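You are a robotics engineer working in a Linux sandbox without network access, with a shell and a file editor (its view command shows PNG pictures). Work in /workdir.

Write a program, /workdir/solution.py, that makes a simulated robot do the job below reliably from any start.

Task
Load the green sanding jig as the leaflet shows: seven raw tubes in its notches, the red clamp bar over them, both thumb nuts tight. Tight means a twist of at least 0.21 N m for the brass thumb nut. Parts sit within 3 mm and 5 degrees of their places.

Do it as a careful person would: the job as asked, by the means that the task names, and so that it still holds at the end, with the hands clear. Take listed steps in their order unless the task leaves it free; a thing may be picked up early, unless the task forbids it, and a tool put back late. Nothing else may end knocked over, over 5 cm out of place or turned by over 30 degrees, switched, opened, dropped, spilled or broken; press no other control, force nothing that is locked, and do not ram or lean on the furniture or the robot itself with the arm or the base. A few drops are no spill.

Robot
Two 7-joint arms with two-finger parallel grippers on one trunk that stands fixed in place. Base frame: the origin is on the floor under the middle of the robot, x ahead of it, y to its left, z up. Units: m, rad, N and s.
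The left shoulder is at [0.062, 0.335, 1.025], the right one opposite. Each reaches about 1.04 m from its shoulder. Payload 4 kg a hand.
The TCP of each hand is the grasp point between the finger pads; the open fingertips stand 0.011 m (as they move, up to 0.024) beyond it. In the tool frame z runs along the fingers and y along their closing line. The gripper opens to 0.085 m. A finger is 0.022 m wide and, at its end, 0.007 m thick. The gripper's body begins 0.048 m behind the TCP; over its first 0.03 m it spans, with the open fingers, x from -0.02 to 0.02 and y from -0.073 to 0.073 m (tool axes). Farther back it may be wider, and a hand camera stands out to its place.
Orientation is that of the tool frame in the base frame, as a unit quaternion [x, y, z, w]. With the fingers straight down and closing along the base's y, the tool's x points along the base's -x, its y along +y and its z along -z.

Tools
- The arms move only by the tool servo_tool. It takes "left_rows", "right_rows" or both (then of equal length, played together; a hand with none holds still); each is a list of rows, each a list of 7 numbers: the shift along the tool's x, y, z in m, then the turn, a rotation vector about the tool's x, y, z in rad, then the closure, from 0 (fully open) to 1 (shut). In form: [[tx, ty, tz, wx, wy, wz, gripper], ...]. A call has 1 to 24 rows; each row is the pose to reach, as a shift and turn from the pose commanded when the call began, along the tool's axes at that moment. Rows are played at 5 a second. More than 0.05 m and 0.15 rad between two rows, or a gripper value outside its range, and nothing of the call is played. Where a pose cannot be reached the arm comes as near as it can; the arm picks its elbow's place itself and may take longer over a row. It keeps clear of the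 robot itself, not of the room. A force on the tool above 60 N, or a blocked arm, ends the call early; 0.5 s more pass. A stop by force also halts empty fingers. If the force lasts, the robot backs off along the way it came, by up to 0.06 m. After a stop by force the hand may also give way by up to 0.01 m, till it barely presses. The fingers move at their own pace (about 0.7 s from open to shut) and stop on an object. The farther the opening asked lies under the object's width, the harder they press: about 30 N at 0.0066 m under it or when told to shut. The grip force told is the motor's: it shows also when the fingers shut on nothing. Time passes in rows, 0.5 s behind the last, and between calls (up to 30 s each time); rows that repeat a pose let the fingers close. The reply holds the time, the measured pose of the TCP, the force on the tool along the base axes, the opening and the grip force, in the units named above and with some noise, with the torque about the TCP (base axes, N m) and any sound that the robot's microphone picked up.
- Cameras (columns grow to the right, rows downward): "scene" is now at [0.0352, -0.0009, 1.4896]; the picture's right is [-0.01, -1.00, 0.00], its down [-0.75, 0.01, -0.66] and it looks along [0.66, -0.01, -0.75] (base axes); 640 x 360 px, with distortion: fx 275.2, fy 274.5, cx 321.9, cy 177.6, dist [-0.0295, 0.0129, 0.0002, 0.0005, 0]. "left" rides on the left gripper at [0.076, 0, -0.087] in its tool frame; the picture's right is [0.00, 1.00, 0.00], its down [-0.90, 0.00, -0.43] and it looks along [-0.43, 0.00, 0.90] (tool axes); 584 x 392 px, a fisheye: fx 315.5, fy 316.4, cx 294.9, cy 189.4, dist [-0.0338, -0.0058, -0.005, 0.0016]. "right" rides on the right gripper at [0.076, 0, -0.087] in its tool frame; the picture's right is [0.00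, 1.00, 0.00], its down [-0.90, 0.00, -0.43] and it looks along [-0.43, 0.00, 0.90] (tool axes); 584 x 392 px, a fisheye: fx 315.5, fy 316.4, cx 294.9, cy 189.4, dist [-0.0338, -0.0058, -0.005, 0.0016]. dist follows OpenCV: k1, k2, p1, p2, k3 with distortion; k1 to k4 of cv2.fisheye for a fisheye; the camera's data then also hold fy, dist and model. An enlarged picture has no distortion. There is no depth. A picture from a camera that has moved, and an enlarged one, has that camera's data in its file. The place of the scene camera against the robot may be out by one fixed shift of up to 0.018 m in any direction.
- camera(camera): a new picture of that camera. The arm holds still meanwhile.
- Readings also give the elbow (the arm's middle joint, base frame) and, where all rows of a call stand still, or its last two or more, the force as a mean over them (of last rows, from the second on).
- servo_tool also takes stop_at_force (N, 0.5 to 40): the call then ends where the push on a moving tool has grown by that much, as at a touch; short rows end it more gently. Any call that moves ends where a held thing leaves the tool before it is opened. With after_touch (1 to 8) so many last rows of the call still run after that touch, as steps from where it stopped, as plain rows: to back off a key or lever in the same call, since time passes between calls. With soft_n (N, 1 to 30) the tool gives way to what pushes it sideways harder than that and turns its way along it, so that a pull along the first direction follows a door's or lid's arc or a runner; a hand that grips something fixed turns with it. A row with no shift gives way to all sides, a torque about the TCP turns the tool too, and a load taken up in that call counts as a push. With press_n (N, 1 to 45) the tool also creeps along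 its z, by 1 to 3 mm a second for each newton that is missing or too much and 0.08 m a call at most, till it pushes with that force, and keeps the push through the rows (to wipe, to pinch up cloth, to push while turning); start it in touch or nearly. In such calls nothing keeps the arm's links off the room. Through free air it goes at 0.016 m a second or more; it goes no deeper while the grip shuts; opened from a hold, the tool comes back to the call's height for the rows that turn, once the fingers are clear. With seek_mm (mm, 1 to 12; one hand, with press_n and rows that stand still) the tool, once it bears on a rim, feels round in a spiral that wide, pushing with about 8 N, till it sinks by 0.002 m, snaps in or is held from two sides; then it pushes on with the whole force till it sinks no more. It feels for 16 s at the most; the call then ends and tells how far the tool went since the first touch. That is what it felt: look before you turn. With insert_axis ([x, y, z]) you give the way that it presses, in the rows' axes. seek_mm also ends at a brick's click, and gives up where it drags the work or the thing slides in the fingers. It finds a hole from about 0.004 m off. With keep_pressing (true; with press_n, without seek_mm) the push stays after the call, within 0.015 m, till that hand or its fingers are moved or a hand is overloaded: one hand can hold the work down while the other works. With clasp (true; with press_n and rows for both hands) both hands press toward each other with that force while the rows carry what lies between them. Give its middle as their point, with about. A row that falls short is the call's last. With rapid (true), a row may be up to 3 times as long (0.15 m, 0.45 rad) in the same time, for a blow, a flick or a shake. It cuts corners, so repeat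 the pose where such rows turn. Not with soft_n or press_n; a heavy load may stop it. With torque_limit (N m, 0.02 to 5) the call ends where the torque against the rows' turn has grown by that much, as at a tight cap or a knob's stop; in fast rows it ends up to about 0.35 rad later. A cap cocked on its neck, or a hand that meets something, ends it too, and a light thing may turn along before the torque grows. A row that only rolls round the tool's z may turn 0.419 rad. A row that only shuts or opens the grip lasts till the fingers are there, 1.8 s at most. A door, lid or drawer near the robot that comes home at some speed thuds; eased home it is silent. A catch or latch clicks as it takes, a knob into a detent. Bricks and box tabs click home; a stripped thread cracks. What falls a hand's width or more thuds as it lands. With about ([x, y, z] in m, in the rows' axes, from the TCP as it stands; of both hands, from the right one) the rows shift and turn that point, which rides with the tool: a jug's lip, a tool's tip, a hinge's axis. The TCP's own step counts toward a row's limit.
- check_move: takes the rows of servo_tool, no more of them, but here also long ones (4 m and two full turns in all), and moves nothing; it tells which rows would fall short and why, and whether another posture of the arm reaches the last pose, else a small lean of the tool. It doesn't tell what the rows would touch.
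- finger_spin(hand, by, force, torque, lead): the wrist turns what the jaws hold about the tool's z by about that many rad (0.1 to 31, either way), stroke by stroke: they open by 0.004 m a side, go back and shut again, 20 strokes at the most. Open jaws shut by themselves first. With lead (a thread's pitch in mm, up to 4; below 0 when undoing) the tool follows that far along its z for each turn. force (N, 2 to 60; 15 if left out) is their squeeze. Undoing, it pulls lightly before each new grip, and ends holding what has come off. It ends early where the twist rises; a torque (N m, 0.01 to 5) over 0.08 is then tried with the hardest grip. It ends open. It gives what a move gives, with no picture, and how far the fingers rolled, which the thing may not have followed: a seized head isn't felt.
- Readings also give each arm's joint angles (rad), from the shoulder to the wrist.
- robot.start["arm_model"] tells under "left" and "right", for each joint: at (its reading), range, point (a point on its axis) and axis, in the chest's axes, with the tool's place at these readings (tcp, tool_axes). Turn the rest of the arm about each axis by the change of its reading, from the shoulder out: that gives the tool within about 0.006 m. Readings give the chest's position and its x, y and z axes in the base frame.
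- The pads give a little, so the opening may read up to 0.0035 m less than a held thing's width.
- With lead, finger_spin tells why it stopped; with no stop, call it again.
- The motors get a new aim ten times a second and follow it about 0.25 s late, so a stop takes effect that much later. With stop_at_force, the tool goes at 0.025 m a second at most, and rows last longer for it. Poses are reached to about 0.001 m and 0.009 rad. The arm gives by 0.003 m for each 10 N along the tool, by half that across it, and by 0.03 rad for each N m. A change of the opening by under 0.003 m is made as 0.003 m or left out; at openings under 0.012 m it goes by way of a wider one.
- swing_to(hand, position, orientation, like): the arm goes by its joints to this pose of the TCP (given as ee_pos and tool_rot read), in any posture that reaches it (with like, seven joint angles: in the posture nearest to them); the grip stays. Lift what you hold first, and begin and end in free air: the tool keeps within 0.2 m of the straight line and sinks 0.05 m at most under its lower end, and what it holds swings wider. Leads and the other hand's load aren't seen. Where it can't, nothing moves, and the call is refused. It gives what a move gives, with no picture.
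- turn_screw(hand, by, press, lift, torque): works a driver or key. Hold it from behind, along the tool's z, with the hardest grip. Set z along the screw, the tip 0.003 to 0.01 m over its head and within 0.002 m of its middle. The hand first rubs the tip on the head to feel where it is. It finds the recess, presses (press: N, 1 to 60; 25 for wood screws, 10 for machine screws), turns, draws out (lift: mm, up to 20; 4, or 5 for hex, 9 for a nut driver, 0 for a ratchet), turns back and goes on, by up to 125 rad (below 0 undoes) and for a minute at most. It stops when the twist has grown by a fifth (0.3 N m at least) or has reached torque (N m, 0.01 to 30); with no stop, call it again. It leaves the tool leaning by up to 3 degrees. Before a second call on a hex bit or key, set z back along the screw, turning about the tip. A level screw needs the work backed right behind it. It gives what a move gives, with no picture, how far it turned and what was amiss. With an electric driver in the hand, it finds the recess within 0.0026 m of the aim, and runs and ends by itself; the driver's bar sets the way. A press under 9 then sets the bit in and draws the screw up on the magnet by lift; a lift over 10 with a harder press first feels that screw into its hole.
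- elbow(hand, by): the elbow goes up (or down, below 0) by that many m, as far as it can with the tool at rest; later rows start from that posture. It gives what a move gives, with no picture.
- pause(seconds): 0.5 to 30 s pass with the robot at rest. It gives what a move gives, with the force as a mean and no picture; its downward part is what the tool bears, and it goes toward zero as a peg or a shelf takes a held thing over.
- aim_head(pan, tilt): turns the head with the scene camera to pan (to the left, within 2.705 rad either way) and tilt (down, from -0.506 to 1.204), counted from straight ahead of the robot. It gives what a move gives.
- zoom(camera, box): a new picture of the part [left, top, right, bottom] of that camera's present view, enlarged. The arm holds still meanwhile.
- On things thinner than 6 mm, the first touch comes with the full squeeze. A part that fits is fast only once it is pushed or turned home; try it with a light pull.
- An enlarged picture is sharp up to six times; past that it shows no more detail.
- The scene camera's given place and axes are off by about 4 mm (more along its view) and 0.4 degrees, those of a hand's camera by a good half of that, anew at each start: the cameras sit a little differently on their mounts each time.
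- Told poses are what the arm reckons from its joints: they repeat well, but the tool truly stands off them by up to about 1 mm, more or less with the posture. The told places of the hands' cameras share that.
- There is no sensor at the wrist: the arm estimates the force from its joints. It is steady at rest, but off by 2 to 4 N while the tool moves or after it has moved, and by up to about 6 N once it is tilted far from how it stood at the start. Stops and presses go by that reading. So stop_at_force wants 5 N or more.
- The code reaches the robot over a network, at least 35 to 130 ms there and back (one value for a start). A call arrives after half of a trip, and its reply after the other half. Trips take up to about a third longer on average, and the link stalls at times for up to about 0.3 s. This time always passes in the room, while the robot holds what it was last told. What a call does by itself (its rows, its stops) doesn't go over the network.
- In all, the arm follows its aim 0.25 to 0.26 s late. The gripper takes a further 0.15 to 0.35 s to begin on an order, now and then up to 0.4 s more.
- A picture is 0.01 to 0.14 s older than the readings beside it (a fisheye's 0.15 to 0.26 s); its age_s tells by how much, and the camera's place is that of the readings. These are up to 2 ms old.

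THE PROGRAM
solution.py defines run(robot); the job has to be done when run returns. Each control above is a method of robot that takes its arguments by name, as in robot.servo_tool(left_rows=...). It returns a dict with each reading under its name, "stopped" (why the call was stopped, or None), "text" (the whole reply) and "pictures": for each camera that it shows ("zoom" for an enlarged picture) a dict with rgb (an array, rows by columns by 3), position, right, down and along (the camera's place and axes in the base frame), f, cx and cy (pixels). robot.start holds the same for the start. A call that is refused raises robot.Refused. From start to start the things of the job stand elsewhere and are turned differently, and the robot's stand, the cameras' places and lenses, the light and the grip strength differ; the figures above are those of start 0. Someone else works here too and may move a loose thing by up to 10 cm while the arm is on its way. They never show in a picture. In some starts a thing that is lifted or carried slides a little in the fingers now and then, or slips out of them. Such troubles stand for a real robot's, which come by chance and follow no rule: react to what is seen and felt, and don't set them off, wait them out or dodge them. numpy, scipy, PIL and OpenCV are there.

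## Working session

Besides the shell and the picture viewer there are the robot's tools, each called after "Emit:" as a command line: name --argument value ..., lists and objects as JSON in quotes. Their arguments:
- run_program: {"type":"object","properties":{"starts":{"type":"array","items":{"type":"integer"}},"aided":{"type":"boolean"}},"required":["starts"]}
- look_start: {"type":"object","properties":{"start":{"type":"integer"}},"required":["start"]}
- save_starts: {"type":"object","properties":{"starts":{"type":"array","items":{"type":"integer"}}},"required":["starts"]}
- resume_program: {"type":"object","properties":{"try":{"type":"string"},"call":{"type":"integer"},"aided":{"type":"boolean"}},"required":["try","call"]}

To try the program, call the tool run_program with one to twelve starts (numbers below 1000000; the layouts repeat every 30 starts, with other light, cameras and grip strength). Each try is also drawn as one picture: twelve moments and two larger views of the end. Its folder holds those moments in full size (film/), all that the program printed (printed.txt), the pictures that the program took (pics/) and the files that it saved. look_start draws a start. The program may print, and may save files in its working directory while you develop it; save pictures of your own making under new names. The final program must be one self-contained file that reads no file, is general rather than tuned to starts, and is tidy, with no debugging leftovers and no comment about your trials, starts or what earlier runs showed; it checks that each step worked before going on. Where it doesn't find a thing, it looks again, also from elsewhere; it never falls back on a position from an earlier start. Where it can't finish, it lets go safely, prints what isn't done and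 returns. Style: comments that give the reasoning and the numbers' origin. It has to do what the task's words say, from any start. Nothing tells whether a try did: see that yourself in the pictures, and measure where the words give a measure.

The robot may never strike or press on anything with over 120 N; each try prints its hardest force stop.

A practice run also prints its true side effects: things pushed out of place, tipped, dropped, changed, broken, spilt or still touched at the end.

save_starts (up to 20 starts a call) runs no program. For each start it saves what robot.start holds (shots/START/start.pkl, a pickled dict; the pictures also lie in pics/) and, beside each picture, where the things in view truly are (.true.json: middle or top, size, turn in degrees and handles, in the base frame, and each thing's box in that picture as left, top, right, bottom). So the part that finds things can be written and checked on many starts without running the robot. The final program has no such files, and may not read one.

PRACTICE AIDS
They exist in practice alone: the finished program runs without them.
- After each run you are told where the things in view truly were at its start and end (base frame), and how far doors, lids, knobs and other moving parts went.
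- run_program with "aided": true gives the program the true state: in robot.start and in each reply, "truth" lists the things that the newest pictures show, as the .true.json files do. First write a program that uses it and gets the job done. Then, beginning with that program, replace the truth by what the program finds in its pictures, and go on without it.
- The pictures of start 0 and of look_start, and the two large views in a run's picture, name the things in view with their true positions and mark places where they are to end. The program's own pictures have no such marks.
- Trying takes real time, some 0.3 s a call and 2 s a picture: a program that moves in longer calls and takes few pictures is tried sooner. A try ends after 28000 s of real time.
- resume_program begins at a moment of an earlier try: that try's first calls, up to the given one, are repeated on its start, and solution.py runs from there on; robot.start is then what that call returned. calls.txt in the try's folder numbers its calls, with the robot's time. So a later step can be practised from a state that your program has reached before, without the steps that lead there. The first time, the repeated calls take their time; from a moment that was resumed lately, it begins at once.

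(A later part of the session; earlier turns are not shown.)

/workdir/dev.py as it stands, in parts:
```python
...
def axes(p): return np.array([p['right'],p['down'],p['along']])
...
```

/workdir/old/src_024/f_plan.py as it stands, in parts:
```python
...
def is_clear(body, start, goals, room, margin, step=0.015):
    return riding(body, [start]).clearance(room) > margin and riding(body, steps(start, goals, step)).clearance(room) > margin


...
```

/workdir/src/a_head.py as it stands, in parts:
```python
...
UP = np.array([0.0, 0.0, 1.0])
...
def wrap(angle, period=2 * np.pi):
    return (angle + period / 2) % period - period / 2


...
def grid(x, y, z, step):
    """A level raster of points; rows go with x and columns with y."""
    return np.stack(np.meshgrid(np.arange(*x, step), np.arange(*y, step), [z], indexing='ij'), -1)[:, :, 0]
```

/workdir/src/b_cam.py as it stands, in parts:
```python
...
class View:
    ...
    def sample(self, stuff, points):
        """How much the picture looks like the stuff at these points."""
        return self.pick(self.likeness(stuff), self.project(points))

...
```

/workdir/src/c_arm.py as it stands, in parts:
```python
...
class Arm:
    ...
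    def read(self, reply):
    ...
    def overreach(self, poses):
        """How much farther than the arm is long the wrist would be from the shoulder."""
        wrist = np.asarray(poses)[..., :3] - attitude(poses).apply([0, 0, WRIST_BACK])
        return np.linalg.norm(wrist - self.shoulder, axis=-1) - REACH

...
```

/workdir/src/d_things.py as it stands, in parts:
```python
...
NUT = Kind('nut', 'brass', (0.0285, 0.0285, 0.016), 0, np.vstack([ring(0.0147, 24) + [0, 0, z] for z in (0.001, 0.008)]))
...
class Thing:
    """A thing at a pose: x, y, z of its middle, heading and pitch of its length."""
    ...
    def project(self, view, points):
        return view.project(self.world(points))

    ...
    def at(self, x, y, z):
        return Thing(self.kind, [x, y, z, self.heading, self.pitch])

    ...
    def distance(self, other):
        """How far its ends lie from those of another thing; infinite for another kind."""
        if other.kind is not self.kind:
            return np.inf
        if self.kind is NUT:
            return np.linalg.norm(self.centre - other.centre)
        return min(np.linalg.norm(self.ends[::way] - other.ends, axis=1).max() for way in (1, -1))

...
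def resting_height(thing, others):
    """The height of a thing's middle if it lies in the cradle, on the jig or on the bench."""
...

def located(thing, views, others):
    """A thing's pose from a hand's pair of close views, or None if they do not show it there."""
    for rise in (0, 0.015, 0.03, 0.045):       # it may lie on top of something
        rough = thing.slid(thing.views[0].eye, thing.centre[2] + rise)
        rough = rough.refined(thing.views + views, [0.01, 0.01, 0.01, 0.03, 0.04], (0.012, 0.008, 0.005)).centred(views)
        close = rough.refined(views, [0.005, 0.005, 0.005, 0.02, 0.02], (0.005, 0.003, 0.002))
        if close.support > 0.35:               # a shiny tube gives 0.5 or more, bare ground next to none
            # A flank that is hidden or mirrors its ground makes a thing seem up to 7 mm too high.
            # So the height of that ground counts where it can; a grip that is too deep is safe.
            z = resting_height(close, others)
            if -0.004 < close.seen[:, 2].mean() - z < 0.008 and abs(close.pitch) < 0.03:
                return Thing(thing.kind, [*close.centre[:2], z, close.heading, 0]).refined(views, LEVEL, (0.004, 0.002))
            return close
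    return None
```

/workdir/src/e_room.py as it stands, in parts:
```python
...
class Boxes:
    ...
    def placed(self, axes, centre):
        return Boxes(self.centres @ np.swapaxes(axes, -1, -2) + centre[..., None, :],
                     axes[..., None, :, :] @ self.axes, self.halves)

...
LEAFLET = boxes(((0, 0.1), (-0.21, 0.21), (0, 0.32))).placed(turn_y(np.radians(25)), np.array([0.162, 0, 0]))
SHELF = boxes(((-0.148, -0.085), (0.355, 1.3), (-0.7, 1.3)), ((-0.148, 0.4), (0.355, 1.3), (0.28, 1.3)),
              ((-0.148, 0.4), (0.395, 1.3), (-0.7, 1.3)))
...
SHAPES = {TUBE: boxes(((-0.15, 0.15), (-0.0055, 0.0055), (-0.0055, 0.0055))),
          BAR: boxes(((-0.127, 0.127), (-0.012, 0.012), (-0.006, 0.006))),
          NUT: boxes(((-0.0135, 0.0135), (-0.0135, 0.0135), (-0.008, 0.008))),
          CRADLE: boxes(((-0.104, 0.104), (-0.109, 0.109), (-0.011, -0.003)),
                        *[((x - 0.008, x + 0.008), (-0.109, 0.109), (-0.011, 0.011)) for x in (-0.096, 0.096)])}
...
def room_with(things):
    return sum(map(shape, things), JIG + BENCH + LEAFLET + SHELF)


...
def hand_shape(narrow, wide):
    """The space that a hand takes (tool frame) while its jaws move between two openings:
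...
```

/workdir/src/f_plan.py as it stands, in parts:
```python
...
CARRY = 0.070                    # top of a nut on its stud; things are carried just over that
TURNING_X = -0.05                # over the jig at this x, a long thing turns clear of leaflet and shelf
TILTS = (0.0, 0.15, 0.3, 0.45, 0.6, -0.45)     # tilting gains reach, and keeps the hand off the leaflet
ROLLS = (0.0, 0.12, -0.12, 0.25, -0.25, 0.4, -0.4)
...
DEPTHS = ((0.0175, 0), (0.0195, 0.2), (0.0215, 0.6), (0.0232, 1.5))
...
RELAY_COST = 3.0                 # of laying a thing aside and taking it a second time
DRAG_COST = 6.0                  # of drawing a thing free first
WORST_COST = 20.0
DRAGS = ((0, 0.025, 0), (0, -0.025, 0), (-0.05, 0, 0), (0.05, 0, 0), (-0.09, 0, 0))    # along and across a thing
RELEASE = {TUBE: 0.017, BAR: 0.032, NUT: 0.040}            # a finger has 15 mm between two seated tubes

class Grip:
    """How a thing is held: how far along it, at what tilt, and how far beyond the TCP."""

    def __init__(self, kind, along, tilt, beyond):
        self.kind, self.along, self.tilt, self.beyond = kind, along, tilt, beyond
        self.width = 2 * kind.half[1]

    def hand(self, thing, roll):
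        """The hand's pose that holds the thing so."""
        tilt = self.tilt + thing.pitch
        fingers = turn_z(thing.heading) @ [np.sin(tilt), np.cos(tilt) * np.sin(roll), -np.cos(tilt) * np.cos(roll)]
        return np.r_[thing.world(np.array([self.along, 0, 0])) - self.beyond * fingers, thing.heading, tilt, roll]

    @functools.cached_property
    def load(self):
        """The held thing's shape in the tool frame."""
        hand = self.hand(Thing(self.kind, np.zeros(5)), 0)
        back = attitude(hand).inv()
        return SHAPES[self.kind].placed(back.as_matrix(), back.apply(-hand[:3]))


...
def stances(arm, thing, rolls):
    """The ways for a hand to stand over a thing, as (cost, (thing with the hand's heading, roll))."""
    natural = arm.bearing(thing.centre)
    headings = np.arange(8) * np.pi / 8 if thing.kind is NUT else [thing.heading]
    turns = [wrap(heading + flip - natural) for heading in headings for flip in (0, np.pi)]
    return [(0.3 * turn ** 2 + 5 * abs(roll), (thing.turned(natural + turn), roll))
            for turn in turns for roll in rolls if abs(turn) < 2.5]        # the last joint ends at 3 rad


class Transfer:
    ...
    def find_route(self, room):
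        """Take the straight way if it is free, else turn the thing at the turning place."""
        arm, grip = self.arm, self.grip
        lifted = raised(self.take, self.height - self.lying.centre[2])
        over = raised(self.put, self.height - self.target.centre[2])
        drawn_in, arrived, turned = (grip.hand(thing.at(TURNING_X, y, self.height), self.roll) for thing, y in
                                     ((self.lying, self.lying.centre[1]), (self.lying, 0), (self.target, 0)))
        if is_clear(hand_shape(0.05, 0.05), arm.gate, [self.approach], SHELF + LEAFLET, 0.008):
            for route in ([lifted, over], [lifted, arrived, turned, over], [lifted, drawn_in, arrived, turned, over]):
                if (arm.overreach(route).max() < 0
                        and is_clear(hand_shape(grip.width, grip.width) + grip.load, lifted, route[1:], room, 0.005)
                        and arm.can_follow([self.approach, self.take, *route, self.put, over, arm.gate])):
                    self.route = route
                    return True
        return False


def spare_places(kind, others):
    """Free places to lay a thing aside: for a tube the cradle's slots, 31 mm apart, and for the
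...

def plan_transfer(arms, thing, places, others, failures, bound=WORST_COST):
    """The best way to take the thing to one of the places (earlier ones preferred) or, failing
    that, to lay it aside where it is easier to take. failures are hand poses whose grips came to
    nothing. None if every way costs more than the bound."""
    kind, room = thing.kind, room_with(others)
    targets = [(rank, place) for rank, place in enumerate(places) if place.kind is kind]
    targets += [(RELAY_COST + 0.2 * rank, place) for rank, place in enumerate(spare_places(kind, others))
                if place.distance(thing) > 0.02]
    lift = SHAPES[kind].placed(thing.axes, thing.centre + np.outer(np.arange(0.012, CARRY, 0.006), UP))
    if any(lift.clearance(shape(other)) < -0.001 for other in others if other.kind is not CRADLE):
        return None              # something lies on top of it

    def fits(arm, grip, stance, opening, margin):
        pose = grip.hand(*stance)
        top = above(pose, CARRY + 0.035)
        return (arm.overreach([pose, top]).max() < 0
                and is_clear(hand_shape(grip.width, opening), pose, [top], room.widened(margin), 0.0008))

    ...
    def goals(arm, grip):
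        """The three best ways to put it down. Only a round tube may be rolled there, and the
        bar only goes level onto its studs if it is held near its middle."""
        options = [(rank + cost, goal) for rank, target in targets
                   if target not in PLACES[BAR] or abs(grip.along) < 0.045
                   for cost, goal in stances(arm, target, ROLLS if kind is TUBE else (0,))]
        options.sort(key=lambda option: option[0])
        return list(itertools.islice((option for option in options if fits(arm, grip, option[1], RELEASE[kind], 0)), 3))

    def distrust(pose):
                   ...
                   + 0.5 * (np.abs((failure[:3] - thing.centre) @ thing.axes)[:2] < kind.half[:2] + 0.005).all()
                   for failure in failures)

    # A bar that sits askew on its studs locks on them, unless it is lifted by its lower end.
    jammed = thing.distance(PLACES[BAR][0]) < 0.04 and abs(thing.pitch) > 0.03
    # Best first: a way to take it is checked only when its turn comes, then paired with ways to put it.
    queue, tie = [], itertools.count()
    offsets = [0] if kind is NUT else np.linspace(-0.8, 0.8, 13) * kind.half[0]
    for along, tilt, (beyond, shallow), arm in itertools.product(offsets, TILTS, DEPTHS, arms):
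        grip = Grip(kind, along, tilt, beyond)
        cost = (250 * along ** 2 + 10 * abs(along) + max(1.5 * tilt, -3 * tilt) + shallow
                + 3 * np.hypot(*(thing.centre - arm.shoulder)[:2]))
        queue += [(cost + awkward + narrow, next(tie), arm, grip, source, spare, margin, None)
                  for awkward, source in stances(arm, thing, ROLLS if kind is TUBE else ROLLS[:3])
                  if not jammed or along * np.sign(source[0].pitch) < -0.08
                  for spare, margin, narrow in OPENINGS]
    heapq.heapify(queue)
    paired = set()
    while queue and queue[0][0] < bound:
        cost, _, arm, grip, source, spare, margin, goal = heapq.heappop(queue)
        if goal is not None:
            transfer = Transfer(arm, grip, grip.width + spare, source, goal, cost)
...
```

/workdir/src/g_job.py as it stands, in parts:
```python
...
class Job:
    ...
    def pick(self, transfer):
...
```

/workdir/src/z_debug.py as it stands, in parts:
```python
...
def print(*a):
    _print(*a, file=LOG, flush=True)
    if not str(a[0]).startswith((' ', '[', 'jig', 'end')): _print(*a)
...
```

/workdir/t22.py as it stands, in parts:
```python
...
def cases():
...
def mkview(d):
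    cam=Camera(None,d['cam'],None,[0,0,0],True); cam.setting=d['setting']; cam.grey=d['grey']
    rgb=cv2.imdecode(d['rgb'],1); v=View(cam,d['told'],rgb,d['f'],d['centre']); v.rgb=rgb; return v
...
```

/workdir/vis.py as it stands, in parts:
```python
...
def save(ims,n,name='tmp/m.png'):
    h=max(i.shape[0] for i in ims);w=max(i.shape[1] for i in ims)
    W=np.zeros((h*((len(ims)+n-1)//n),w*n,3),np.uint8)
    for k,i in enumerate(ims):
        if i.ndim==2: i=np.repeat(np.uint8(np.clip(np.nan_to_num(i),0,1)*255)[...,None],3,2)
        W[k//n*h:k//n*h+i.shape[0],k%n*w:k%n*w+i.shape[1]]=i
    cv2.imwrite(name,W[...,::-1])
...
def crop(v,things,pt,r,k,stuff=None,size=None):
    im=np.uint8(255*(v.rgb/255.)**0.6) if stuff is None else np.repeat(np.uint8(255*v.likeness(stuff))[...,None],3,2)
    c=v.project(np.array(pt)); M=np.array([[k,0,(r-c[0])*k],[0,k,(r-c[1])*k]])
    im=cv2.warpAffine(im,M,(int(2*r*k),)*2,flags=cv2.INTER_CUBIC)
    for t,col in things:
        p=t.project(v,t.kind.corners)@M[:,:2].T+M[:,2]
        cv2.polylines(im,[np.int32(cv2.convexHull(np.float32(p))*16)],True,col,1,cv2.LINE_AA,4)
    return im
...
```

```bash
cd /workdir && grep -n "stopped" runs/045_start413/log.txt | cut -c1-140; cat vis.py; cat tmp/nutv.py; cat t22.py; cat tmp/drops.py
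```

```text
13:      [73] stopped: stopped in row 11 (right hand): the force on the tool passed its limit at 6
23:      [93] stopped: stopped in row 7 (right hand): the held thing left the tool; the commanded 
24:Looking again: stopped in row 7 (right hand): the held thing left the tool
31:      [111] stopped: stopped in row 11 (right hand): the force on the tool changed by as much as
77:      [240] stopped: stopped in row 9 (left hand): the force on the tool changed by as much as w
78:Looking again: stopped in row 9 (left hand): the force on the tool changed by as much as was asked
89:      [279] stopped: stopped in row 14 (left hand): the force on the tool changed by as much as 
96:      [298] stopped: stopped in row 14 (left hand): the force on the tool changed by as much as 
import glob,pickle,sys,time
exec(''.join(open(f).read() for f in sorted(glob.glob('src/[a-k]_*.py'))))
np.set_printoptions(suppress=True,linewidth=170,precision=2)
STARTS=[0,1,6,11,12,16,18,21,23,24,27,29]
def load(s,run='016'):
    D=pickle.load(open(f'runs/{run}_start{s}/collect.pkl','rb'))
    cams={n:Camera(None,n,None,[0.7,0,0],None if n=='scene' else True) for n in('scene','left','right')}
    V=[]
    for d in D['log']:
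        rgb=cv2.imdecode(d['rgb'],1); v=View(cams[d['cam']],d['told'],rgb,d['f'],d['centre']); v.tag=d['tag']; v.rgb=rgb; v.thing=d.get('thing'); v.truth=d['truth']; V.append(v)
    return D,cams,V
def draw(v,outlines,project,k=1):
    im=cv2.resize(np.uint8(255*(v.rgb/255.)**0.7),None,fx=k,fy=k,interpolation=cv2.INTER_CUBIC)
    for o in outlines:
        if o.view is not v: continue
        for p,e,s,seen in zip(project(v,o.points),o.edge,o.strength,o.seen):
            if not seen: continue
            cv2.circle(im,tuple(np.int32((p+.5)*k)),1,(0,0,255),-1)
            if s>0: cv2.circle(im,tuple(np.int32((e+.5)*k)),1,(255,int(255*s),0),-1)
    return im
def save(ims,n,name='tmp/m.png'):
    h=max(i.shape[0] for i in ims);w=max(i.shape[1] for i in ims)
    W=np.zeros((h*((len(ims)+n-1)//n),w*n,3),np.uint8)
    for k,i in enumerate(ims):
        if i.ndim==2: i=np.repeat(np.uint8(np.clip(np.nan_to_num(i),0,1)*255)[...,None],3,2)
        W[k//n*h:k//n*h+i.shape[0],k%n*w:k%n*w+i.shape[1]]=i
    cv2.imwrite(name,W[...,::-1])
def calibrated(s,run='016',verbose=False):
    D,cams,V=load(s,run)
    if s%30 in(0,12): D['jig'][0]=0.735
    S=cams['scene']
    a=spot_jig(S,[V[0]],0.2,0.008,np.radians(np.arange(-12,13,4)))
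    b=spot_jig(S,V[1:4],0.016,0.002,np.radians(np.arange(-3,3.1,1))); c0=S.jig.copy()
    D['out']={'scene':calibrate(S,V[1:4])}
    line=f'{s} {a:.2f} {b:.2f} {(c0-D["jig"])*1000} {(S.setting-np.r_[D["jig"],np.zeros(6)])*1000}'
    for n in('right','left'):
        vs=[v for v in V if v.camera.name==n and v.tag=='cal']
        cams[n].setting[:3]=S.jig
        a=spot_jig(cams[n],vs,0.04,0.002)
        pl,mk=D['out'][n]=calibrate(cams[n],vs)
        m=np.concatenate([o.misses(Setting(cams[n].setting))[o.strength>0.5] for o in mk])
        e=(cams[n].setting-np.r_[D['jig'],np.zeros(6)])*1000
        line+=f'\n   {n[0]} {a:.2f} {e} n {len(m)} med {np.median(abs(m))*1000:.2f}'
    if verbose: print(line)
    return D,cams,V
KN={'raw tube':TUBE,'red clamp bar':BAR,'brass thumb nut':NUT,'long wooden cradle':CRADLE}
def true_things(truth,jig):
    out=[]
    for t in truth:
        if t['name'] in KN:
            c=np.array(t['centre'])-[jig[0],jig[1],0.74]
            if c[1]<0.4 and c[2]>-0.01: out.append(Thing(KN[t['name']],[*c,np.radians(t['yaw']),0]))
    return out
def diff(a,b):
    d=(a.centre-b.centre)@(b.axes if a.kind is not NUT else np.eye(3))
    return np.r_[d,wrap(a.heading-b.heading,np.pi) if a.kind is not NUT else 0,a.pitch]*1000
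def crop(v,things,pt,r,k,stuff=None,size=None):
    im=np.uint8(255*(v.rgb/255.)**0.6) if stuff is None else np.repeat(np.uint8(255*v.likeness(stuff))[...,None],3,2)
    c=v.project(np.array(pt)); M=np.array([[k,0,(r-c[0])*k],[0,k,(r-c[1])*k]])
    im=cv2.warpAffine(im,M,(int(2*r*k),)*2,flags=cv2.INTER_CUBIC)
    for t,col in things:
        p=t.project(v,t.kind.corners)@M[:,:2].T+M[:,2]
        cv2.polylines(im,[np.int32(cv2.convexHull(np.float32(p))*16)],True,col,1,cv2.LINE_AA,4)
    return im
def load_run(path):
    D=pickle.load(open(f'runs/{path}/views.pkl','rb')); V={}
    for d in D['log']:
        cam=Camera(None,d['cam'],None,[0,0,0],None if d['cam']=='scene' else True); cam.setting=d['setting']; cam.grey=d['grey']
        rgb=cv2.imdecode(d['rgb'],1); v=View(cam,d['told'],rgb,d['f'],d['centre']); v.rgb=rgb; v.n=d['n']
        v.T=true_things(d['truth'],D['jig']) if d['truth'] else []; V[d['n']]=v
    return V
ATTITUDES = [(heading, pitch) for pitch in np.linspace(0, np.pi, 21)
             for heading in np.linspace(0, 2 * np.pi, int(40 * np.sin(pitch)) + 1, endpoint=False)]


def match_nut(near, views):
    axes = np.array([Thing(NUT, [0, 0, 0, *attitude]).axes[:, 2] for attitude in ATTITUDES])
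    patch = grid((-0.028, 0.0285), (-0.028, 0.0285), 0, 0.001)
    x, y = np.moveaxis(patch[9:-9, 9:-9, :2], -1, 0)
    scores, frames = [], []
    for view in views:
        frames.append(Rotation.align_vectors([near - view.eye], [UP])[0].as_matrix())
        spots = near + patch @ frames[-1].T
        brass = np.nan_to_num(view.sample('brass', spots))
        light = np.nan_to_num(view.pick(view.log[..., 1], view.project(spots)))
        face = brass * np.clip(1 + (light - np.average(light, weights=brass + 1e-6)) / 0.7, 0, 1)
        image = np.float32(np.dstack([brass - 0.5, face]))
        scores.append([])
        for a, b, c in axes @ frames[-1]:
            slant = np.hypot(a, b) + 1e-9
            along, across = (a * x + b * y) / slant, (a * y - b * x) / slant

            def cylinder(radius, low, high):
                beyond = (along - np.clip(along, low * slant, high * slant)) / (abs(c) + 0.02)
                return np.clip(0.5 + (radius - np.hypot(across, beyond)) / 0.001, 0, 1)

            mouth = [-0.008 * np.sign(c)] * 2
            bore, rim = cylinder(0.004, *mouth), cylinder(0.0075, *mouth)
            body = np.maximum(cylinder(0.0145, -0.003, 0.008), cylinder(0.008, -0.008, 0))
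            template = np.dstack([body - bore, W * (0.4 * (rim - bore) - bore)])
            scores[-1].append(cv2.matchTemplate(image, np.float32(template), cv2.TM_CCORR).ravel())
    scores = np.array(scores)
    total = scores.max(2).sum(0)
    best = total.argmax()
    seen = [near + frame @ patch[19:38, 19:38].reshape(-1, 3)[score[best].argmax()] for frame, score in zip(frames, scores)]
    planes = np.array([frame[:, :2].T for frame in frames])
    centre = np.linalg.lstsq(np.vstack(planes), np.hstack([plane @ point for plane, point in zip(planes, seen)]), rcond=None)[0]
    nut = Thing(NUT, [*centre, *ATTITUDES[best]])
    nut.score = scores.max(2)[:, best].min(); nut.total = total
    return nut
W = 1.0
exec(open('vis.py').read()); exec(open('tmp/nutv.py').read())
import os
def cases():
    if os.path.exists('tmp/nutcases.pkl'): return pickle.load(open('tmp/nutcases.pkl','rb'))
    out=[]
    for f in sorted(glob.glob('runs/02[3-9]_*/views.pkl')+glob.glob('runs/03[02]_*/views.pkl')):
        D=pickle.load(open(f,'rb')); L=D['log']
        if D['jig'] is None: continue
        for a,b in zip(L,L[1:]):
            if a['cam']==b['cam']!='scene' and b['n']-a['n']<=2 and a['n']>45 and a['grey'] is not None:
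                im=cv2.imdecode(a['rgb'],1); best=None
                for t in a['truth'] or []:
                    if 'nut' not in t['name']: continue
                    ds=[]
                    for d in (a,b):
                        pos,ax=d['told']; l=(np.array(t['centre'])-pos)@ax.T; px=l[:2]/l[2]*d['f']+d['centre']
                        ds.append(np.hypot(*(px-np.array(im.shape[1::-1])/2))*l[2]/d['f'] if 0.12<l[2]<0.3 else 9)
                    if max(ds)<0.035: out.append((f[5:-10],a,b,np.array(t['centre'])-D['jig'],t['tilt']))
    pickle.dump(out,open('tmp/nutcases.pkl','wb')); return out
def mkview(d):
    cam=Camera(None,d['cam'],None,[0,0,0],True); cam.setting=d['setting']; cam.grey=d['grey']
    rgb=cv2.imdecode(d['rgb'],1); v=View(cam,d['told'],rgb,d['f'],d['centre']); v.rgb=rgb; return v
if __name__=='__main__':
    C=cases(); print(len(C), sum(c[4]>3 for c in C)); rng=np.random.default_rng(0); up=[]
    t0=time.time()
    for name,a,b,c,tilt in C:
        n=match_nut(c+rng.uniform(-.004,.004,3),[mkview(a),mkview(b)])
        P=np.array(ATTITUDES)[:,1]; flip=n.total[(P>np.pi/2)!=(n.pitch>np.pi/2)].max()
        if tilt>3 or n.pitch>0.2: print(name,a['n'],'t',tilt,'est %.0f h %.0f'%(np.degrees(n.pitch),np.degrees(n.heading)),(n.centre-c)*1000,'score %.0f'%n.score,'over upright %.0f flip %.0f'%(n.total.max()-n.total[0],n.total.max()-flip))
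        if tilt<=3: up.append(np.r_[np.degrees(n.pitch),(n.centre-c)*1000,n.score,n.total.max()-n.total[0],n.total.max()-flip])
    up=np.array(up); print(np.percentile(up,[0,5,50,95,100],axis=0), (time.time()-t0)/len(C))
import random
RND = random.Random()
PLAN = {}
@hook(Job, 'find_jig')
def _(old, job):
    old(job); RND.seed(int(job.arms[0].told_position[0] * 1e6) + int(job.head.jig[1] * 1e7))
    PLAN.update({TUBE: [RND.randrange(0, 4), RND.randrange(5, 8)], BAR: [0], NUT: [RND.randrange(2)]})
COUNT = {TUBE: 0, BAR: 0, NUT: 0}
CUR = {}
@hook(Job, 'pick')
def _(old, job, t):
    k = t.grip.kind
    CUR['drop'] = t if COUNT[k] in PLAN[k] else None
    COUNT[k] += 1
    old(job, t)
@hook(Arm, 'go')
def _(old, arm, *goals, **o):
    t = CUR.get('drop')
    if t and o.get('step') == 0.025:
        CUR['drop'] = None
        path = steps(arm.pose, goals, 0.025); i = RND.randrange(1, len(path))
        old(arm, *path[:i + 1], step=0.04)
        arm.set_gap(t.grip.width + 0.008); arm.set_gap(0)
        print('      DROP', t.grip.kind.name, '%d/%d' % (i, len(path)), arm.pose[:3] * 1000)
        raise Setback('dropped on purpose')
    old(arm, *goals, **o)
```

```bash
cd /workdir && sed -i "s#glob.glob('runs/03\[02\]_\*/views.pkl'))#glob.glob('runs/03[02]_*/views.pkl')+glob.glob('runs/04[45]_*/views.pkl'))#" t22.py && rm tmp/nutcases.pkl && cat > t23.py <<'E'
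exec(open('t22.py').read().split("if __name__")[0])
C=cases(); print(len(C))
ims=[]
sel=[c for c in C if c[4]>3]+[c for c in C if c[4]<=3][::30]
for name,a,b,c,tilt in sel:
    print(name,tilt,c*1000)
    v=mkview(a); r=0.024/np.linalg.norm(v.eye-c)*v.f
    im=crop(v,[],c,r,90/r)[:178,:178].copy(); cv2.putText(im,'%d'%tilt,(2,14),0,0.5,(255,0,0),1); ims.append(im)
save(ims,6)
E
python3 t23.py
```

```text
244
026_start100 90 [  6. 257.  14.]
026_start100 90 [  0. 261.  14.]
026_start100 90 [  0. 267.  14.]
026_start100 90 [  1. 271.  14.]
026_start100 90 [  1. 271.  14.]
026_start100 90 [  0. 276.  14.]
026_start100 90 [  0. 280.  14.]
026_start100 90 [  0. 284.  14.]
026_start100 90 [  0. 289.  14.]
026_start100 90 [  0. 295.  14.]
026_start100 90 [  0. 301.  14.]
026_start100 90 [  0. 307.  14.]
026_start100 90 [  0. 313.  14.]
026_start105 150 [-84.  -5.  48.]
026_start106 149 [ 0. 11. 39.]
026_start106 149 [ 0. 11. 39.]
026_start106 149 [ 0. 11. 39.]
026_start106 149 [ 0. 11. 39.]
026_start106 149 [ 0. 11. 39.]
026_start106 149 [ 0. 11. 39.]
026_start106 149 [ 0. 11. 39.]
026_start106 149 [ 0. 11. 39.]
026_start106 149 [ 0. 11. 39.]
026_start106 149 [ 0. 11. 39.]
026_start108 44 [-51.  74.  38.]
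026_start108 35 [-51.  74.  38.]
026_start108 126 [-53.  68.  35.]
026_start108 126 [-53.  68.  35.]
026_start108 126 [-53.  68.  35.]
026_start108 126 [-53.  68.  35.]
026_start108 126 [-53.  68.  35.]
026_start108 126 [-53.  68.  35.]
026_start108 126 [-53.  68.  35.]
026_start108 126 [-53.  68.  35.]
026_start111 36 [  7. 140.  12.]
028_start120 156 [-44. 141.  13.]
028_start125 180 [-61. 108.  18.]
028_start125 180 [-61. 108.  18.]
028_start125 180 [-61. 122.  18.]
028_start143 43 [-41. 138.  12.]
028_start143 90 [-136. -379.   14.]
030_start316 180 [-105.  271.    8.]
045_start412 180 [-91. 204.   8.]
023_start10 0 [ 29. 280.   8.]
024_start19 0 [-133.  281.    8.]
026_start100 0 [ 29. 280.   8.]
027_start202 0 [-145.  236.    8.]
030_start301 0 [-92. 327.   8.]
032_start1031 0 [ 36. 274.   8.]
045_start413 0 [152. 261.   8.]
```

View /workdir/tmp/m.png

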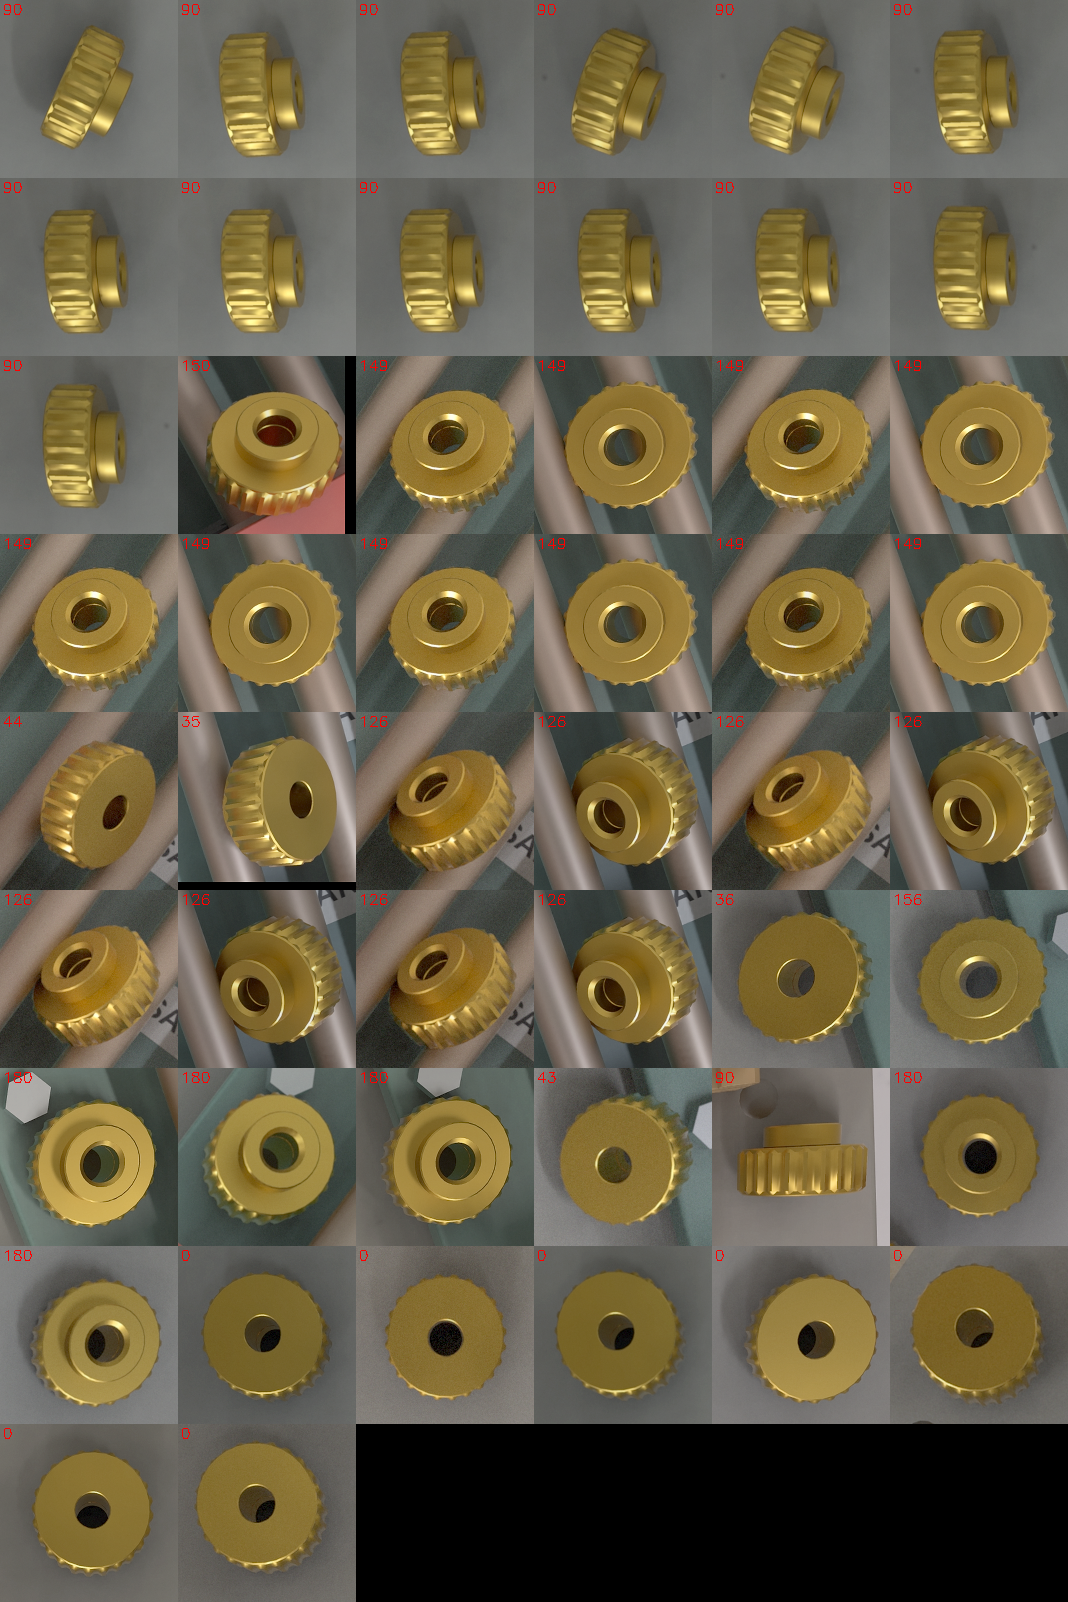

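```bash
cd /workdir
cat > tmp/nutv.py <<'E'
ATTITUDES = [(heading, pitch) for pitch in np.linspace(0, np.pi, 21)
             for heading in np.linspace(0, 2 * np.pi, int(40 * np.sin(pitch)) + 1, endpoint=False)]
W = 1.0; LO = 0.08; HI = 0.2; BORE = 1.0; BW = 1.0

def nut_sketch(axis):
    x, y = np.mgrid[-18:19, -18:19]
    a, b, c = axis
    slant = np.hypot(a, b) + 1e-9
    along, across = (a * x + b * y) / slant, (a * y - b * x) / slant

    def cylinder(radius, low, high):
        beyond = (along - np.clip(along, low * slant, high * slant)) / (abs(c) + 0.02)
        return np.clip(0.5 + radius - np.hypot(across, beyond), 0, 1)

    body = np.maximum(cylinder(14.5, -3, 8), cylinder(8, -8, 0))
    if c < 0:
        bore, plain = cylinder(4, 8, 8), cylinder(13, 8, 8) * (1 - cylinder(5.5, 8, 8))
    else:
        bore, plain = cylinder(4, -8, -8), cylinder(13, -3, -3) * (1 - cylinder(9.5, -8, -3))
    return np.float32(np.dstack([body - BORE * bore, W * (body - BW * bore - 2 * plain)]))


def match_nut(near, views, show=None):
    patch = grid((-0.036, 0.0361), (-0.036, 0.0361), 0, 0.00025)
    scores, frames = [], []
    for view in views:
        frames.append(Rotation.align_vectors([near - view.eye], [UP])[0].as_matrix())
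        spots = near + patch @ frames[-1].T
        brass = np.nan_to_num(view.sample('brass', spots))
        light = cv2.GaussianBlur(np.nan_to_num(view.pick(view.log[..., 1], view.project(spots))), (0, 0), 1)
        busy = np.clip((cv2.morphologyEx(light, cv2.MORPH_GRADIENT, np.ones((7, 7))) - LO) / (HI - LO), 0, 1)
        image = cv2.blur(np.float32(np.dstack([brass - 0.5, brass * (busy - 0.5)])), (5, 5))[::4, ::4]
        if show is not None: show += [cv2.resize(image[12:-12, 12:-12, k] + .5, None, fx=2.4, fy=2.4) for k in (0, 1)]
        scores.append([cv2.matchTemplate(image, nut_sketch(Thing(NUT, [0, 0, 0, *attitude]).axes[:, 2] @ frames[-1]), cv2.TM_CCORR).ravel()
                       for attitude in ATTITUDES])
    scores = np.array(scores)
    total = scores.max(2).sum(0)
    best = total.argmax()
    seen = [near + frame @ patch[72:-72:4, 72:-72:4].reshape(-1, 3)[score[best].argmax()] for frame, score in zip(frames, scores)]
    planes = np.array([frame[:, :2].T for frame in frames])
    centre = np.linalg.lstsq(np.vstack(planes), np.hstack([plane @ point for plane, point in zip(planes, seen)]), rcond=None)[0]
    nut = Thing(NUT, [*centre, *ATTITUDES[best]])
    nut.score = scores.max(2)[:, best].min(); nut.total = total
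    return nut
E
cat > t24.py <<'E'
exec(open('t22.py').read().split("if __name__")[0])
from multiprocessing import Pool
cv2.setNumThreads(1)
for a in sys.argv[1:]: exec(a)
C=cases(); seen=set(); D=[]
for c in C:
    k=(c[0],c[4],tuple(np.round(c[1]['told'][0]/0.02))) if c[4]>3 else id(c)
    if k not in seen: seen.add(k); D.append(c)
P=np.array(ATTITUDES)[:,1]
def one(i):
    name,a,b,c,tilt=D[i]; rng=np.random.default_rng(i)
    n=match_nut(c+rng.uniform(-.008,.008,3),[mkview(a),mkview(b)])
    flip=n.total[(P>np.pi/2)!=(n.pitch>np.pi/2)].max()
    return np.r_[tilt,np.degrees(n.pitch),(n.centre-c)*1000,n.score,n.total.max()-n.total[0],n.total.max()-flip]
t0=time.time(); R=np.array(Pool(8).map(one,range(len(D)))); np.set_printoptions(precision=0)
for d,r in zip(D,R):
    if r[0]>3 or r[1]>15: print(d[0],r)
np.set_printoptions(precision=1)
print(np.percentile(R[R[:,0]<=3],[0,5,50,95,100],axis=0)[:,1:], time.time()-t0)
E
nproc; OMP_NUM_THREADS=1 python3 t24.py
```

```text
2
026_start100 [ 90.  90.  -1.  -0.   2. 337. 655.  62.]
026_start100 [ 90.  81.  -1.   1.   0. 334. 568. 112.]
026_start100 [ 90.  90.  -1.   1.  -0. 358. 589.  72.]
026_start100 [ 90.  81.  -0.   2.  -3. 346. 561.  85.]
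026_start100 [ 90.  90.  -0.   0.   0. 349. 577.  75.]
026_start105 [150. 144.  -1.  -0.   1. 323. 372.  85.]
026_start106 [149. 153.   1.  -2.   1. 435. 290. 130.]
026_start106 [149. 144.  -0.  -1.   1. 400. 245.  82.]
026_start108 [ 44.  45.  -1.   1.   0. 456. 270. 323.]
026_start108 [ 35.  36.  -1.  -1.  -0. 493. 219. 288.]
026_start108 [126. 126.  -1.   0.  -0. 356. 579. 121.]
026_start108 [126. 117.  -1.  -1.   0. 366. 547. 123.]
026_start108 [126. 126.  -1.  -1.   1. 369. 534. 124.]
026_start111 [ 36.  36.  -0.  -1.   1. 480. 261. 335.]
028_start120 [156. 153.  -1.   0.   2. 342. 102.  19.]
028_start125 [180. 171.  -1.  -0.   0. 382. 102. 102.]
028_start125 [180. 171.  -0.  -0.   1. 390.  93.  83.]
028_start125 [180. 171.  -1.   0.   2. 382.  87.  87.]
028_start143 [ 43.  45.  -1.  -1.   1. 402. 345. 230.]
028_start143 [ 90.  90.  -1.   0.  -2. 286. 591.  31.]
030_start316 [180. 180.   0.   0.   1. 393.  32.  32.]
045_start412 [180. 171.  -2.  -1.   3. 378.  74.  72.]
[[  0.   -2.4  -1.9  -1.5 203.5   0.  239.5]
 [  0.   -1.4  -1.5  -0.8 368.9   0.  303.9]
 [  0.   -0.2  -0.2   1.  495.9   0.  350.8]
 [  9.    1.    0.7   2.7 528.6  16.7 385. ]
 [  9.    1.5   1.9   3.6 541.2  23.3 414.7]] 101.14067554473877
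```

```bash
cd /workdir; sed -i 's/brass \* (busy - 0.5)/brass * (busy - BASE)/; s/^W = 1.0;/BASE = 0.5; W = 1.0;/' tmp/nutv.py && sed -i 's/Pool(8)/Pool(2)/' t24.py && OMP_NUM_THREADS=1 python3 t24.py "BASE=0.35" | cut -c1-90; OMP_NUM_THREADS=1 python3 t24.py "BASE=0.4;LO=0.06;HI=0.15" | cut -c1-90 | tail -14
```

```text
026_start100 [ 90.  90.  -1.  -0.   2. 392. 800.  69.]
026_start100 [ 90.  81.  -1.   1.   0. 391. 695. 127.]
026_start100 [ 90.  90.  -1.   1.  -0. 418. 727.  81.]
026_start100 [ 90.  81.  -0.   2.  -3. 404. 693.  98.]
026_start100 [ 90.  90.  -0.   0.   0. 409. 712.  83.]
026_start105 [150. 144.  -1.  -0.   1. 362. 513. 112.]
026_start106 [149. 153.   1.  -2.   1. 469. 433. 223.]
026_start106 [149. 144.  -0.  -1.   1. 423. 382. 194.]
026_start108 [ 44.  45.  -1.   1.   0. 462. 304. 210.]
026_start108 [ 35.  36.  -1.  -1.  -0. 499. 250. 180.]
026_start108 [126. 126.  -1.   0.  -0. 414. 724. 163.]
026_start108 [126. 117.  -1.  -1.   0. 425. 697. 150.]
026_start108 [126. 126.  -1.  -1.   1. 429. 681. 178.]
026_start111 [ 36.  36.  -0.  -1.   1. 484. 283. 219.]
028_start120 [156. 153.  -1.   0.   2. 354. 231. 142.]
028_start125 [180. 171.  -1.  -0.   0. 414. 225. 216.]
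028_start125 [180. 171.  -0.  -0.   1. 418. 210. 177.]
028_start125 [180. 153.  -1.   0.   4. 434. 213. 194.]
028_start143 [ 43.  54.   0.  -1.   1. 444. 400. 121.]
028_start143 [ 90.  90.  -1.   0.  -2. 342. 749.  31.]
030_start316 [180. 180.   0.   0.   1. 407. 153. 153.]
045_start412 [180. 171.  -2.  -1.   3. 412. 200. 187.]
[[  0.   -2.6  -1.9  -1.5 190.7   0.  134. ]
 [  0.   -1.6  -1.6  -0.6 345.9   0.  189.8]
 [  0.   -0.3  -0.4   0.9 471.7   0.  227. ]
 [  9.    0.9   0.7   2.7 502.4  14.3 260.7]
 [  9.    1.5   1.3   3.6 509.2  23.3 296.8]] 98.36576819419861
026_start111 [ 36.  36.  -0.  -1.   1. 492. 280. 246.]
028_start120 [156. 153.  -1.   0.   2. 367. 274. 179.]
028_start125 [180. 171.  -1.  -0.   0. 408. 229. 211.]
028_start125 [180. 171.  -0.  -0.   1. 414. 229. 167.]
028_start125 [180. 153.  -1.   0.   4. 431. 227. 205.]
028_start143 [ 43.  54.   0.  -1.   1. 442. 387. 141.]
028_start143 [ 90.  90.  -1.   0.  -2. 354. 775.  30.]
030_start316 [180. 180.   0.   0.   1. 414. 192. 192.]
045_start412 [180. 171.  -2.  -1.   3. 414. 223. 205.]
[[  0.   -2.6  -2.   -1.5 201.8   0.  161.6]
 [  0.   -1.5  -1.7  -0.8 357.1   0.  219.9]
 [  0.   -0.3  -0.4   0.9 489.4   0.  258.1]
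 [  9.    1.    0.7   2.7 518.4  14.1 297. ]
 [ 18.    1.9   1.3   3.6 527.1  24.1 334.4]] 100.90975666046143
```

```bash
cd /workdir && python3 - <<'E'
p='src/d_things.py'; s=open(p).read()
s=s.replace('''def located(thing, views, others):''','''# A nut that has fallen may lie any way up. These headings and pitches are about 9 degrees apart.
ATTITUDES = [(heading, pitch) for pitch in np.linspace(0, np.pi, 21)
             for heading in np.linspace(0, 2 * np.pi, int(40 * np.sin(pitch)) + 1, endpoint=False)]


def nut_rest(pitch):
    """How high a pitched nut's middle is when an edge of its collar or disc is on the ground."""
    return max(r * abs(np.sin(pitch)) - z * np.cos(pitch) for r, z in ((0.008, -0.008), (0.0143, -0.003), (0.0143, 0.008)))


def nut_sketch(axis):
    """How a nut with this axis looks along z, in mm. One layer tells where it shows brass; the
    other is above 0 where it is busy with knurls and rims, and below 0 on its plain faces."""
    x, y = np.mgrid[-18:19, -18:19]
    a, b, c = axis
    slant = np.hypot(a, b) + 1e-9
    along, across = (a * x + b * y) / slant, (a * y - b * x) / slant

    def cylinder(radius, low, high):
        beyond = (along - np.clip(along, low * slant, high * slant)) / (abs(c) + 0.02)
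        return np.clip(0.5 + radius - np.hypot(across, beyond), 0, 1)

    if c < 0:                    # its top faces the eye
        bore, plain = cylinder(4, 8, 8), cylinder(13, 8, 8) * (1 - cylinder(5.5, 8, 8))
    else:
        bore, plain = cylinder(4, -8, -8), cylinder(13, -3, -3) * (1 - cylinder(9.5, -8, -3))
    brass = np.maximum(cylinder(14.5, -3, 8), cylinder(8, -8, 0)) - bore
    return np.float32(np.dstack([brass, brass - 2 * plain]))


def fallen_nut(near, views, others):
    """The nut near this point if a pair of views shows that it does not stand upright, else None."""
    patch = grid((-0.028, 0.0281), (-0.028, 0.0281), 0, 0.00025)
    frames = [Rotation.align_vectors([near - view.eye], [UP])[0].as_matrix() for view in views]
    scores = []
    for view, frame in zip(views, frames):
        spots = near + patch @ frame.T
        brass = np.nan_to_num(view.sample('brass', spots))
        light = cv2.GaussianBlur(np.nan_to_num(view.pick(view.log[..., 1], view.project(spots))), (0, 0), 1)
        # Within 2 mm, the light on a plain face varies by under 8 %, and on a rim by over 20 %.
        busy = np.clip((cv2.morphologyEx(light, cv2.MORPH_GRADIENT, np.ones((7, 7))) - 0.08) / 0.12, 0, 1)
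        image = cv2.blur(np.float32(np.dstack([brass - 0.5, brass * (busy - 0.42)])), (5, 5))[::4, ::4]
        sketches = [nut_sketch(Thing(NUT, [0, 0, 0, *pose]).axes[:, 2] @ frame) for pose in ATTITUDES]
        scores.append([cv2.matchTemplate(image, sketch, cv2.TM_CCORR).ravel() for sketch in sketches])
    scores = np.array(scores)
    best = scores.max(2).sum(0).argmax()
    heading, pitch = ATTITUDES[best]
    if pitch < 0.35 or scores[:, best].max(1).min() < 250:     # a nut in plain sight scores 300 to 500
        return None
    # Each view gives two coordinates of its middle, across the line of sight.
    shifts = patch[72:-72:4, 72:-72:4, :2].reshape(-1, 2)[scores[:, best].argmax(1)]
    centre = near + np.linalg.lstsq(np.vstack([frame.T[:2] for frame in frames]), shifts.ravel(), rcond=None)[0]
    nut = Thing(NUT, [*centre, heading, np.pi if pitch > np.pi - 0.35 else pitch])
    z = resting_height(nut, others) - NUT.half[2] + nut_rest(nut.pitch)
    return nut.at(*centre[:2], z) if abs(centre[2] - z) < 0.005 else nut


def located(thing, views, others):''')
s=s.replace('''        if close.support > 0.35:               # a shiny''','''        if thing.kind is NUT and (nut := fallen_nut(close.centre, views, others)):
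            return nut
        if close.support > 0.35:               # a shiny''')
open(p,'w').write(s)

p='src/f_plan.py'; s=open(p).read()
s=s.replace('''TILTS = (0.0, 0.15, 0.3, 0.45, 0.6, -0.45)     # tilting gains reach, and keeps the hand off the leaflet''',
'''TILTS = (0.0, 0.15, 0.3, 0.45, 0.6, -0.25, -0.45)      # tilting gains reach, and keeps the hand off the leaflet''')
s=s.replace('''WORST_COST = 20.0
''','''# Pitches at which to let go of a fallen nut, and the cost. From under 0.65 rad it drops upright, and
# from 1.25 to 2 onto its side. The hand can only tilt so far, so it is turned over in two goes.
RIGHTINGS = ((0, 0), (0.2, 0.6), (0.4, 1.5), (np.pi / 2, 4), (1.8, 4.6), (np.pi, 8))
WORST_COST = 20.0
''')
s=s.replace('''class Grip:
    """How a thing is held: how far along it, at what tilt, and how far beyond the TCP."""
''','''class Grip:
    """How a thing is held: how far along it, at what tilt against it, and how far beyond the TCP."""
''')
s=s.replace("        tilt = self.tilt + thing.pitch\n","        tilt = wrap(self.tilt + thing.pitch)\n")
s=s.replace('''    headings = np.arange(8) * np.pi / 8 if thing.kind is NUT else [thing.heading]
''','''    headings = np.arange(8) * np.pi / 8 if thing.kind is NUT and thing.pitch in (0, np.pi) else [thing.heading]
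''')
s=s.replace('''        if is_clear(hand_shape(0.05, 0.05), arm.gate, [self.approach], SHELF + LEAFLET, 0.008):
''','''        if all(is_clear(hand_shape(0.05, 0.05), arm.gate, [pose], SHELF + LEAFLET, margin)
               for pose, margin in ((self.approach, 0.008), (over, 0.004))):
''')
s=s.replace('''def plan_transfer(arms, thing, places, others, failures, bound=WORST_COST):
    """The best way to take the thing to one of the places (earlier ones preferred) or, failing
    that, to lay it aside where it is easier to take. failures are hand poses whose grips came to
    nothing. None if every way costs more than the bound."""
    kind, room = thing.kind, room_with(others)
    targets = [(rank, place) for rank, place in enumerate(places) if place.kind is kind]
    targets += [(RELAY_COST + 0.2 * rank, place) for rank, place in enumerate(spare_places(kind, others))
                if place.distance(thing) > 0.02]
    lift = SHAPES[kind].placed(thing.axes, thing.centre + np.outer(np.arange(0.012, CARRY, 0.006), UP))
''','''def targets_for(thing, places, others):
    """Where a thing may go, as (cost, thing there): to one of the places (earlier ones preferred),
    or aside, where it is easier to take. A fallen nut has to be righted on the bench first."""
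    spare = spare_places(thing.kind, others)
    if thing.kind is NUT and thing.pitch:
        return [(cost + 0.2 * rank, Thing(NUT, [*place.centre[:2], nut_rest(pitch) + 0.002, heading, pitch]))
                for rank, place in enumerate([place for place in spare if place.centre[1] > 0.2][:3])
                for pitch, cost in RIGHTINGS for heading in np.arange(8 if 0 < pitch < np.pi else 1) * np.pi / 4]
    return ([(rank, place) for rank, place in enumerate(places) if place.kind is thing.kind]
            + [(RELAY_COST + 0.2 * rank, place) for rank, place in enumerate(spare) if place.distance(thing) > 0.02])


def plan_transfer(arms, thing, places, others, failures, bound=WORST_COST):
    """The best way to take the thing to one of its targets. failures are hand poses whose grips
    came to nothing. None if every way costs more than the bound."""
    kind, room, targets = thing.kind, room_with(others), targets_for(thing, places, others)
    lift = SHAPES[kind].placed(thing.axes, thing.centre + np.outer(np.arange(kind.half[1] + 0.006, CARRY, 0.006), UP))
''')
s=s.replace('''        return (arm.overreach([pose, top]).max() < 0
''','''        return (abs(pose[4]) < 1.2 and arm.overreach([pose, top]).max() < 0
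''')
s=s.replace('''        """The three best ways to put it down. Only a round tube may be rolled there, and the
        bar only goes level onto its studs if it is held near its middle."""
''','''        """The best few ways to put it down. Only a round tube may be rolled there, and the bar
        only goes level onto its studs if it is held near its middle."""
''')
s=s.replace('''        return list(itertools.islice((option for option in options if fits(arm, grip, option[1], RELEASE[kind], 0)), 3))
''','''        options = (option for option in options if fits(arm, grip, option[1], RELEASE[kind], 0))
        return list(itertools.islice(options, 30 if kind is NUT else 3))       # a nut has many headings
''')
s=s.replace('''    for along, tilt, (beyond, shallow), arm in itertools.product(offsets, TILTS, DEPTHS, arms):
        grip = Grip(kind, along, tilt, beyond)
''','''    grip_for = functools.lru_cache(None)(Grip)
    for along, tilt, (beyond, shallow), arm in itertools.product(offsets, TILTS, DEPTHS, arms):
''')
s=s.replace('''        queue += [(cost + awkward + narrow, next(tie), arm, grip, source, spare, margin, None)
''','''        queue += [(cost + awkward + narrow, next(tie), arm, grip_for(kind, along, tilt - source[0].pitch, beyond),
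                   source, spare, margin, None)
''')
open(p,'w').write(s)
E
sed -n 1,40p t12.py
```

```text
exec(open('vis.py').read())
import json
class Fake:
    def __init__(s,n): s.start=pickle.load(open(f'shots/{n}/start.pkl','rb'))
def desc(t):
    g=t.grip
    return '%s%s: %s a%.0f t%.2f b%.1f o%.0f h%.0f r%.1f ->y%.0f h%.0f r%.1f v%d'%(g.kind.name,np.int32(t.lying.pose[:3]*1000),t.arm.side[0],g.along*1000,g.tilt,g.beyond*1000,t.opening*1000,t.take[3]*57.3,t.take[5],t.target.centre[1]*1000,t.target.heading*57.3,t.roll,len(t.route)-2)
def simulate(s,jig,things,verbose=True):
    job=Job(Fake(s))
    for a in job.arms: a.eye.setting[:3]=jig
    state={'things':things}
    job.survey=lambda: state['things']
    def handle(wanted,things,places):
        t0=time.time()
        t,thing,others,looks=job.choose(wanted,things,places)
        g=t.grip; plain=g.kind is TUBE and abs(g.along)<0.001 and t.roll==0 and t.take[5]==0 and abs(t.lying.centre[2]-0.022)<0.001 and t.target.centre[1]>-0.1
        if verbose>1 or verbose and (t.cost>4 or g.tilt<0 or time.time()-t0>3): print('   ',desc(t),'c%.1f %.1fs'%(t.cost,time.time()-t0))
        state['things']=others+[t.target]
        if g.kind is NUT: job.threaded+=[p for p in PLACES[NUT] if p.distance(t.target)<0.001]
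    job.handle=handle
    try: job.load()
    except Trouble as e: print('   TROUBLE',e,[np.int32(t.pose*1000) for t in state['things'] if not job.place_of(t)])
if __name__=='__main__':
  for s in map(int,sys.argv[1:]):
    D,cams,V=calibrated(s); print(s,D['jig'])
    simulate(s,D['jig'],find_things(V[2:4]),1)
```

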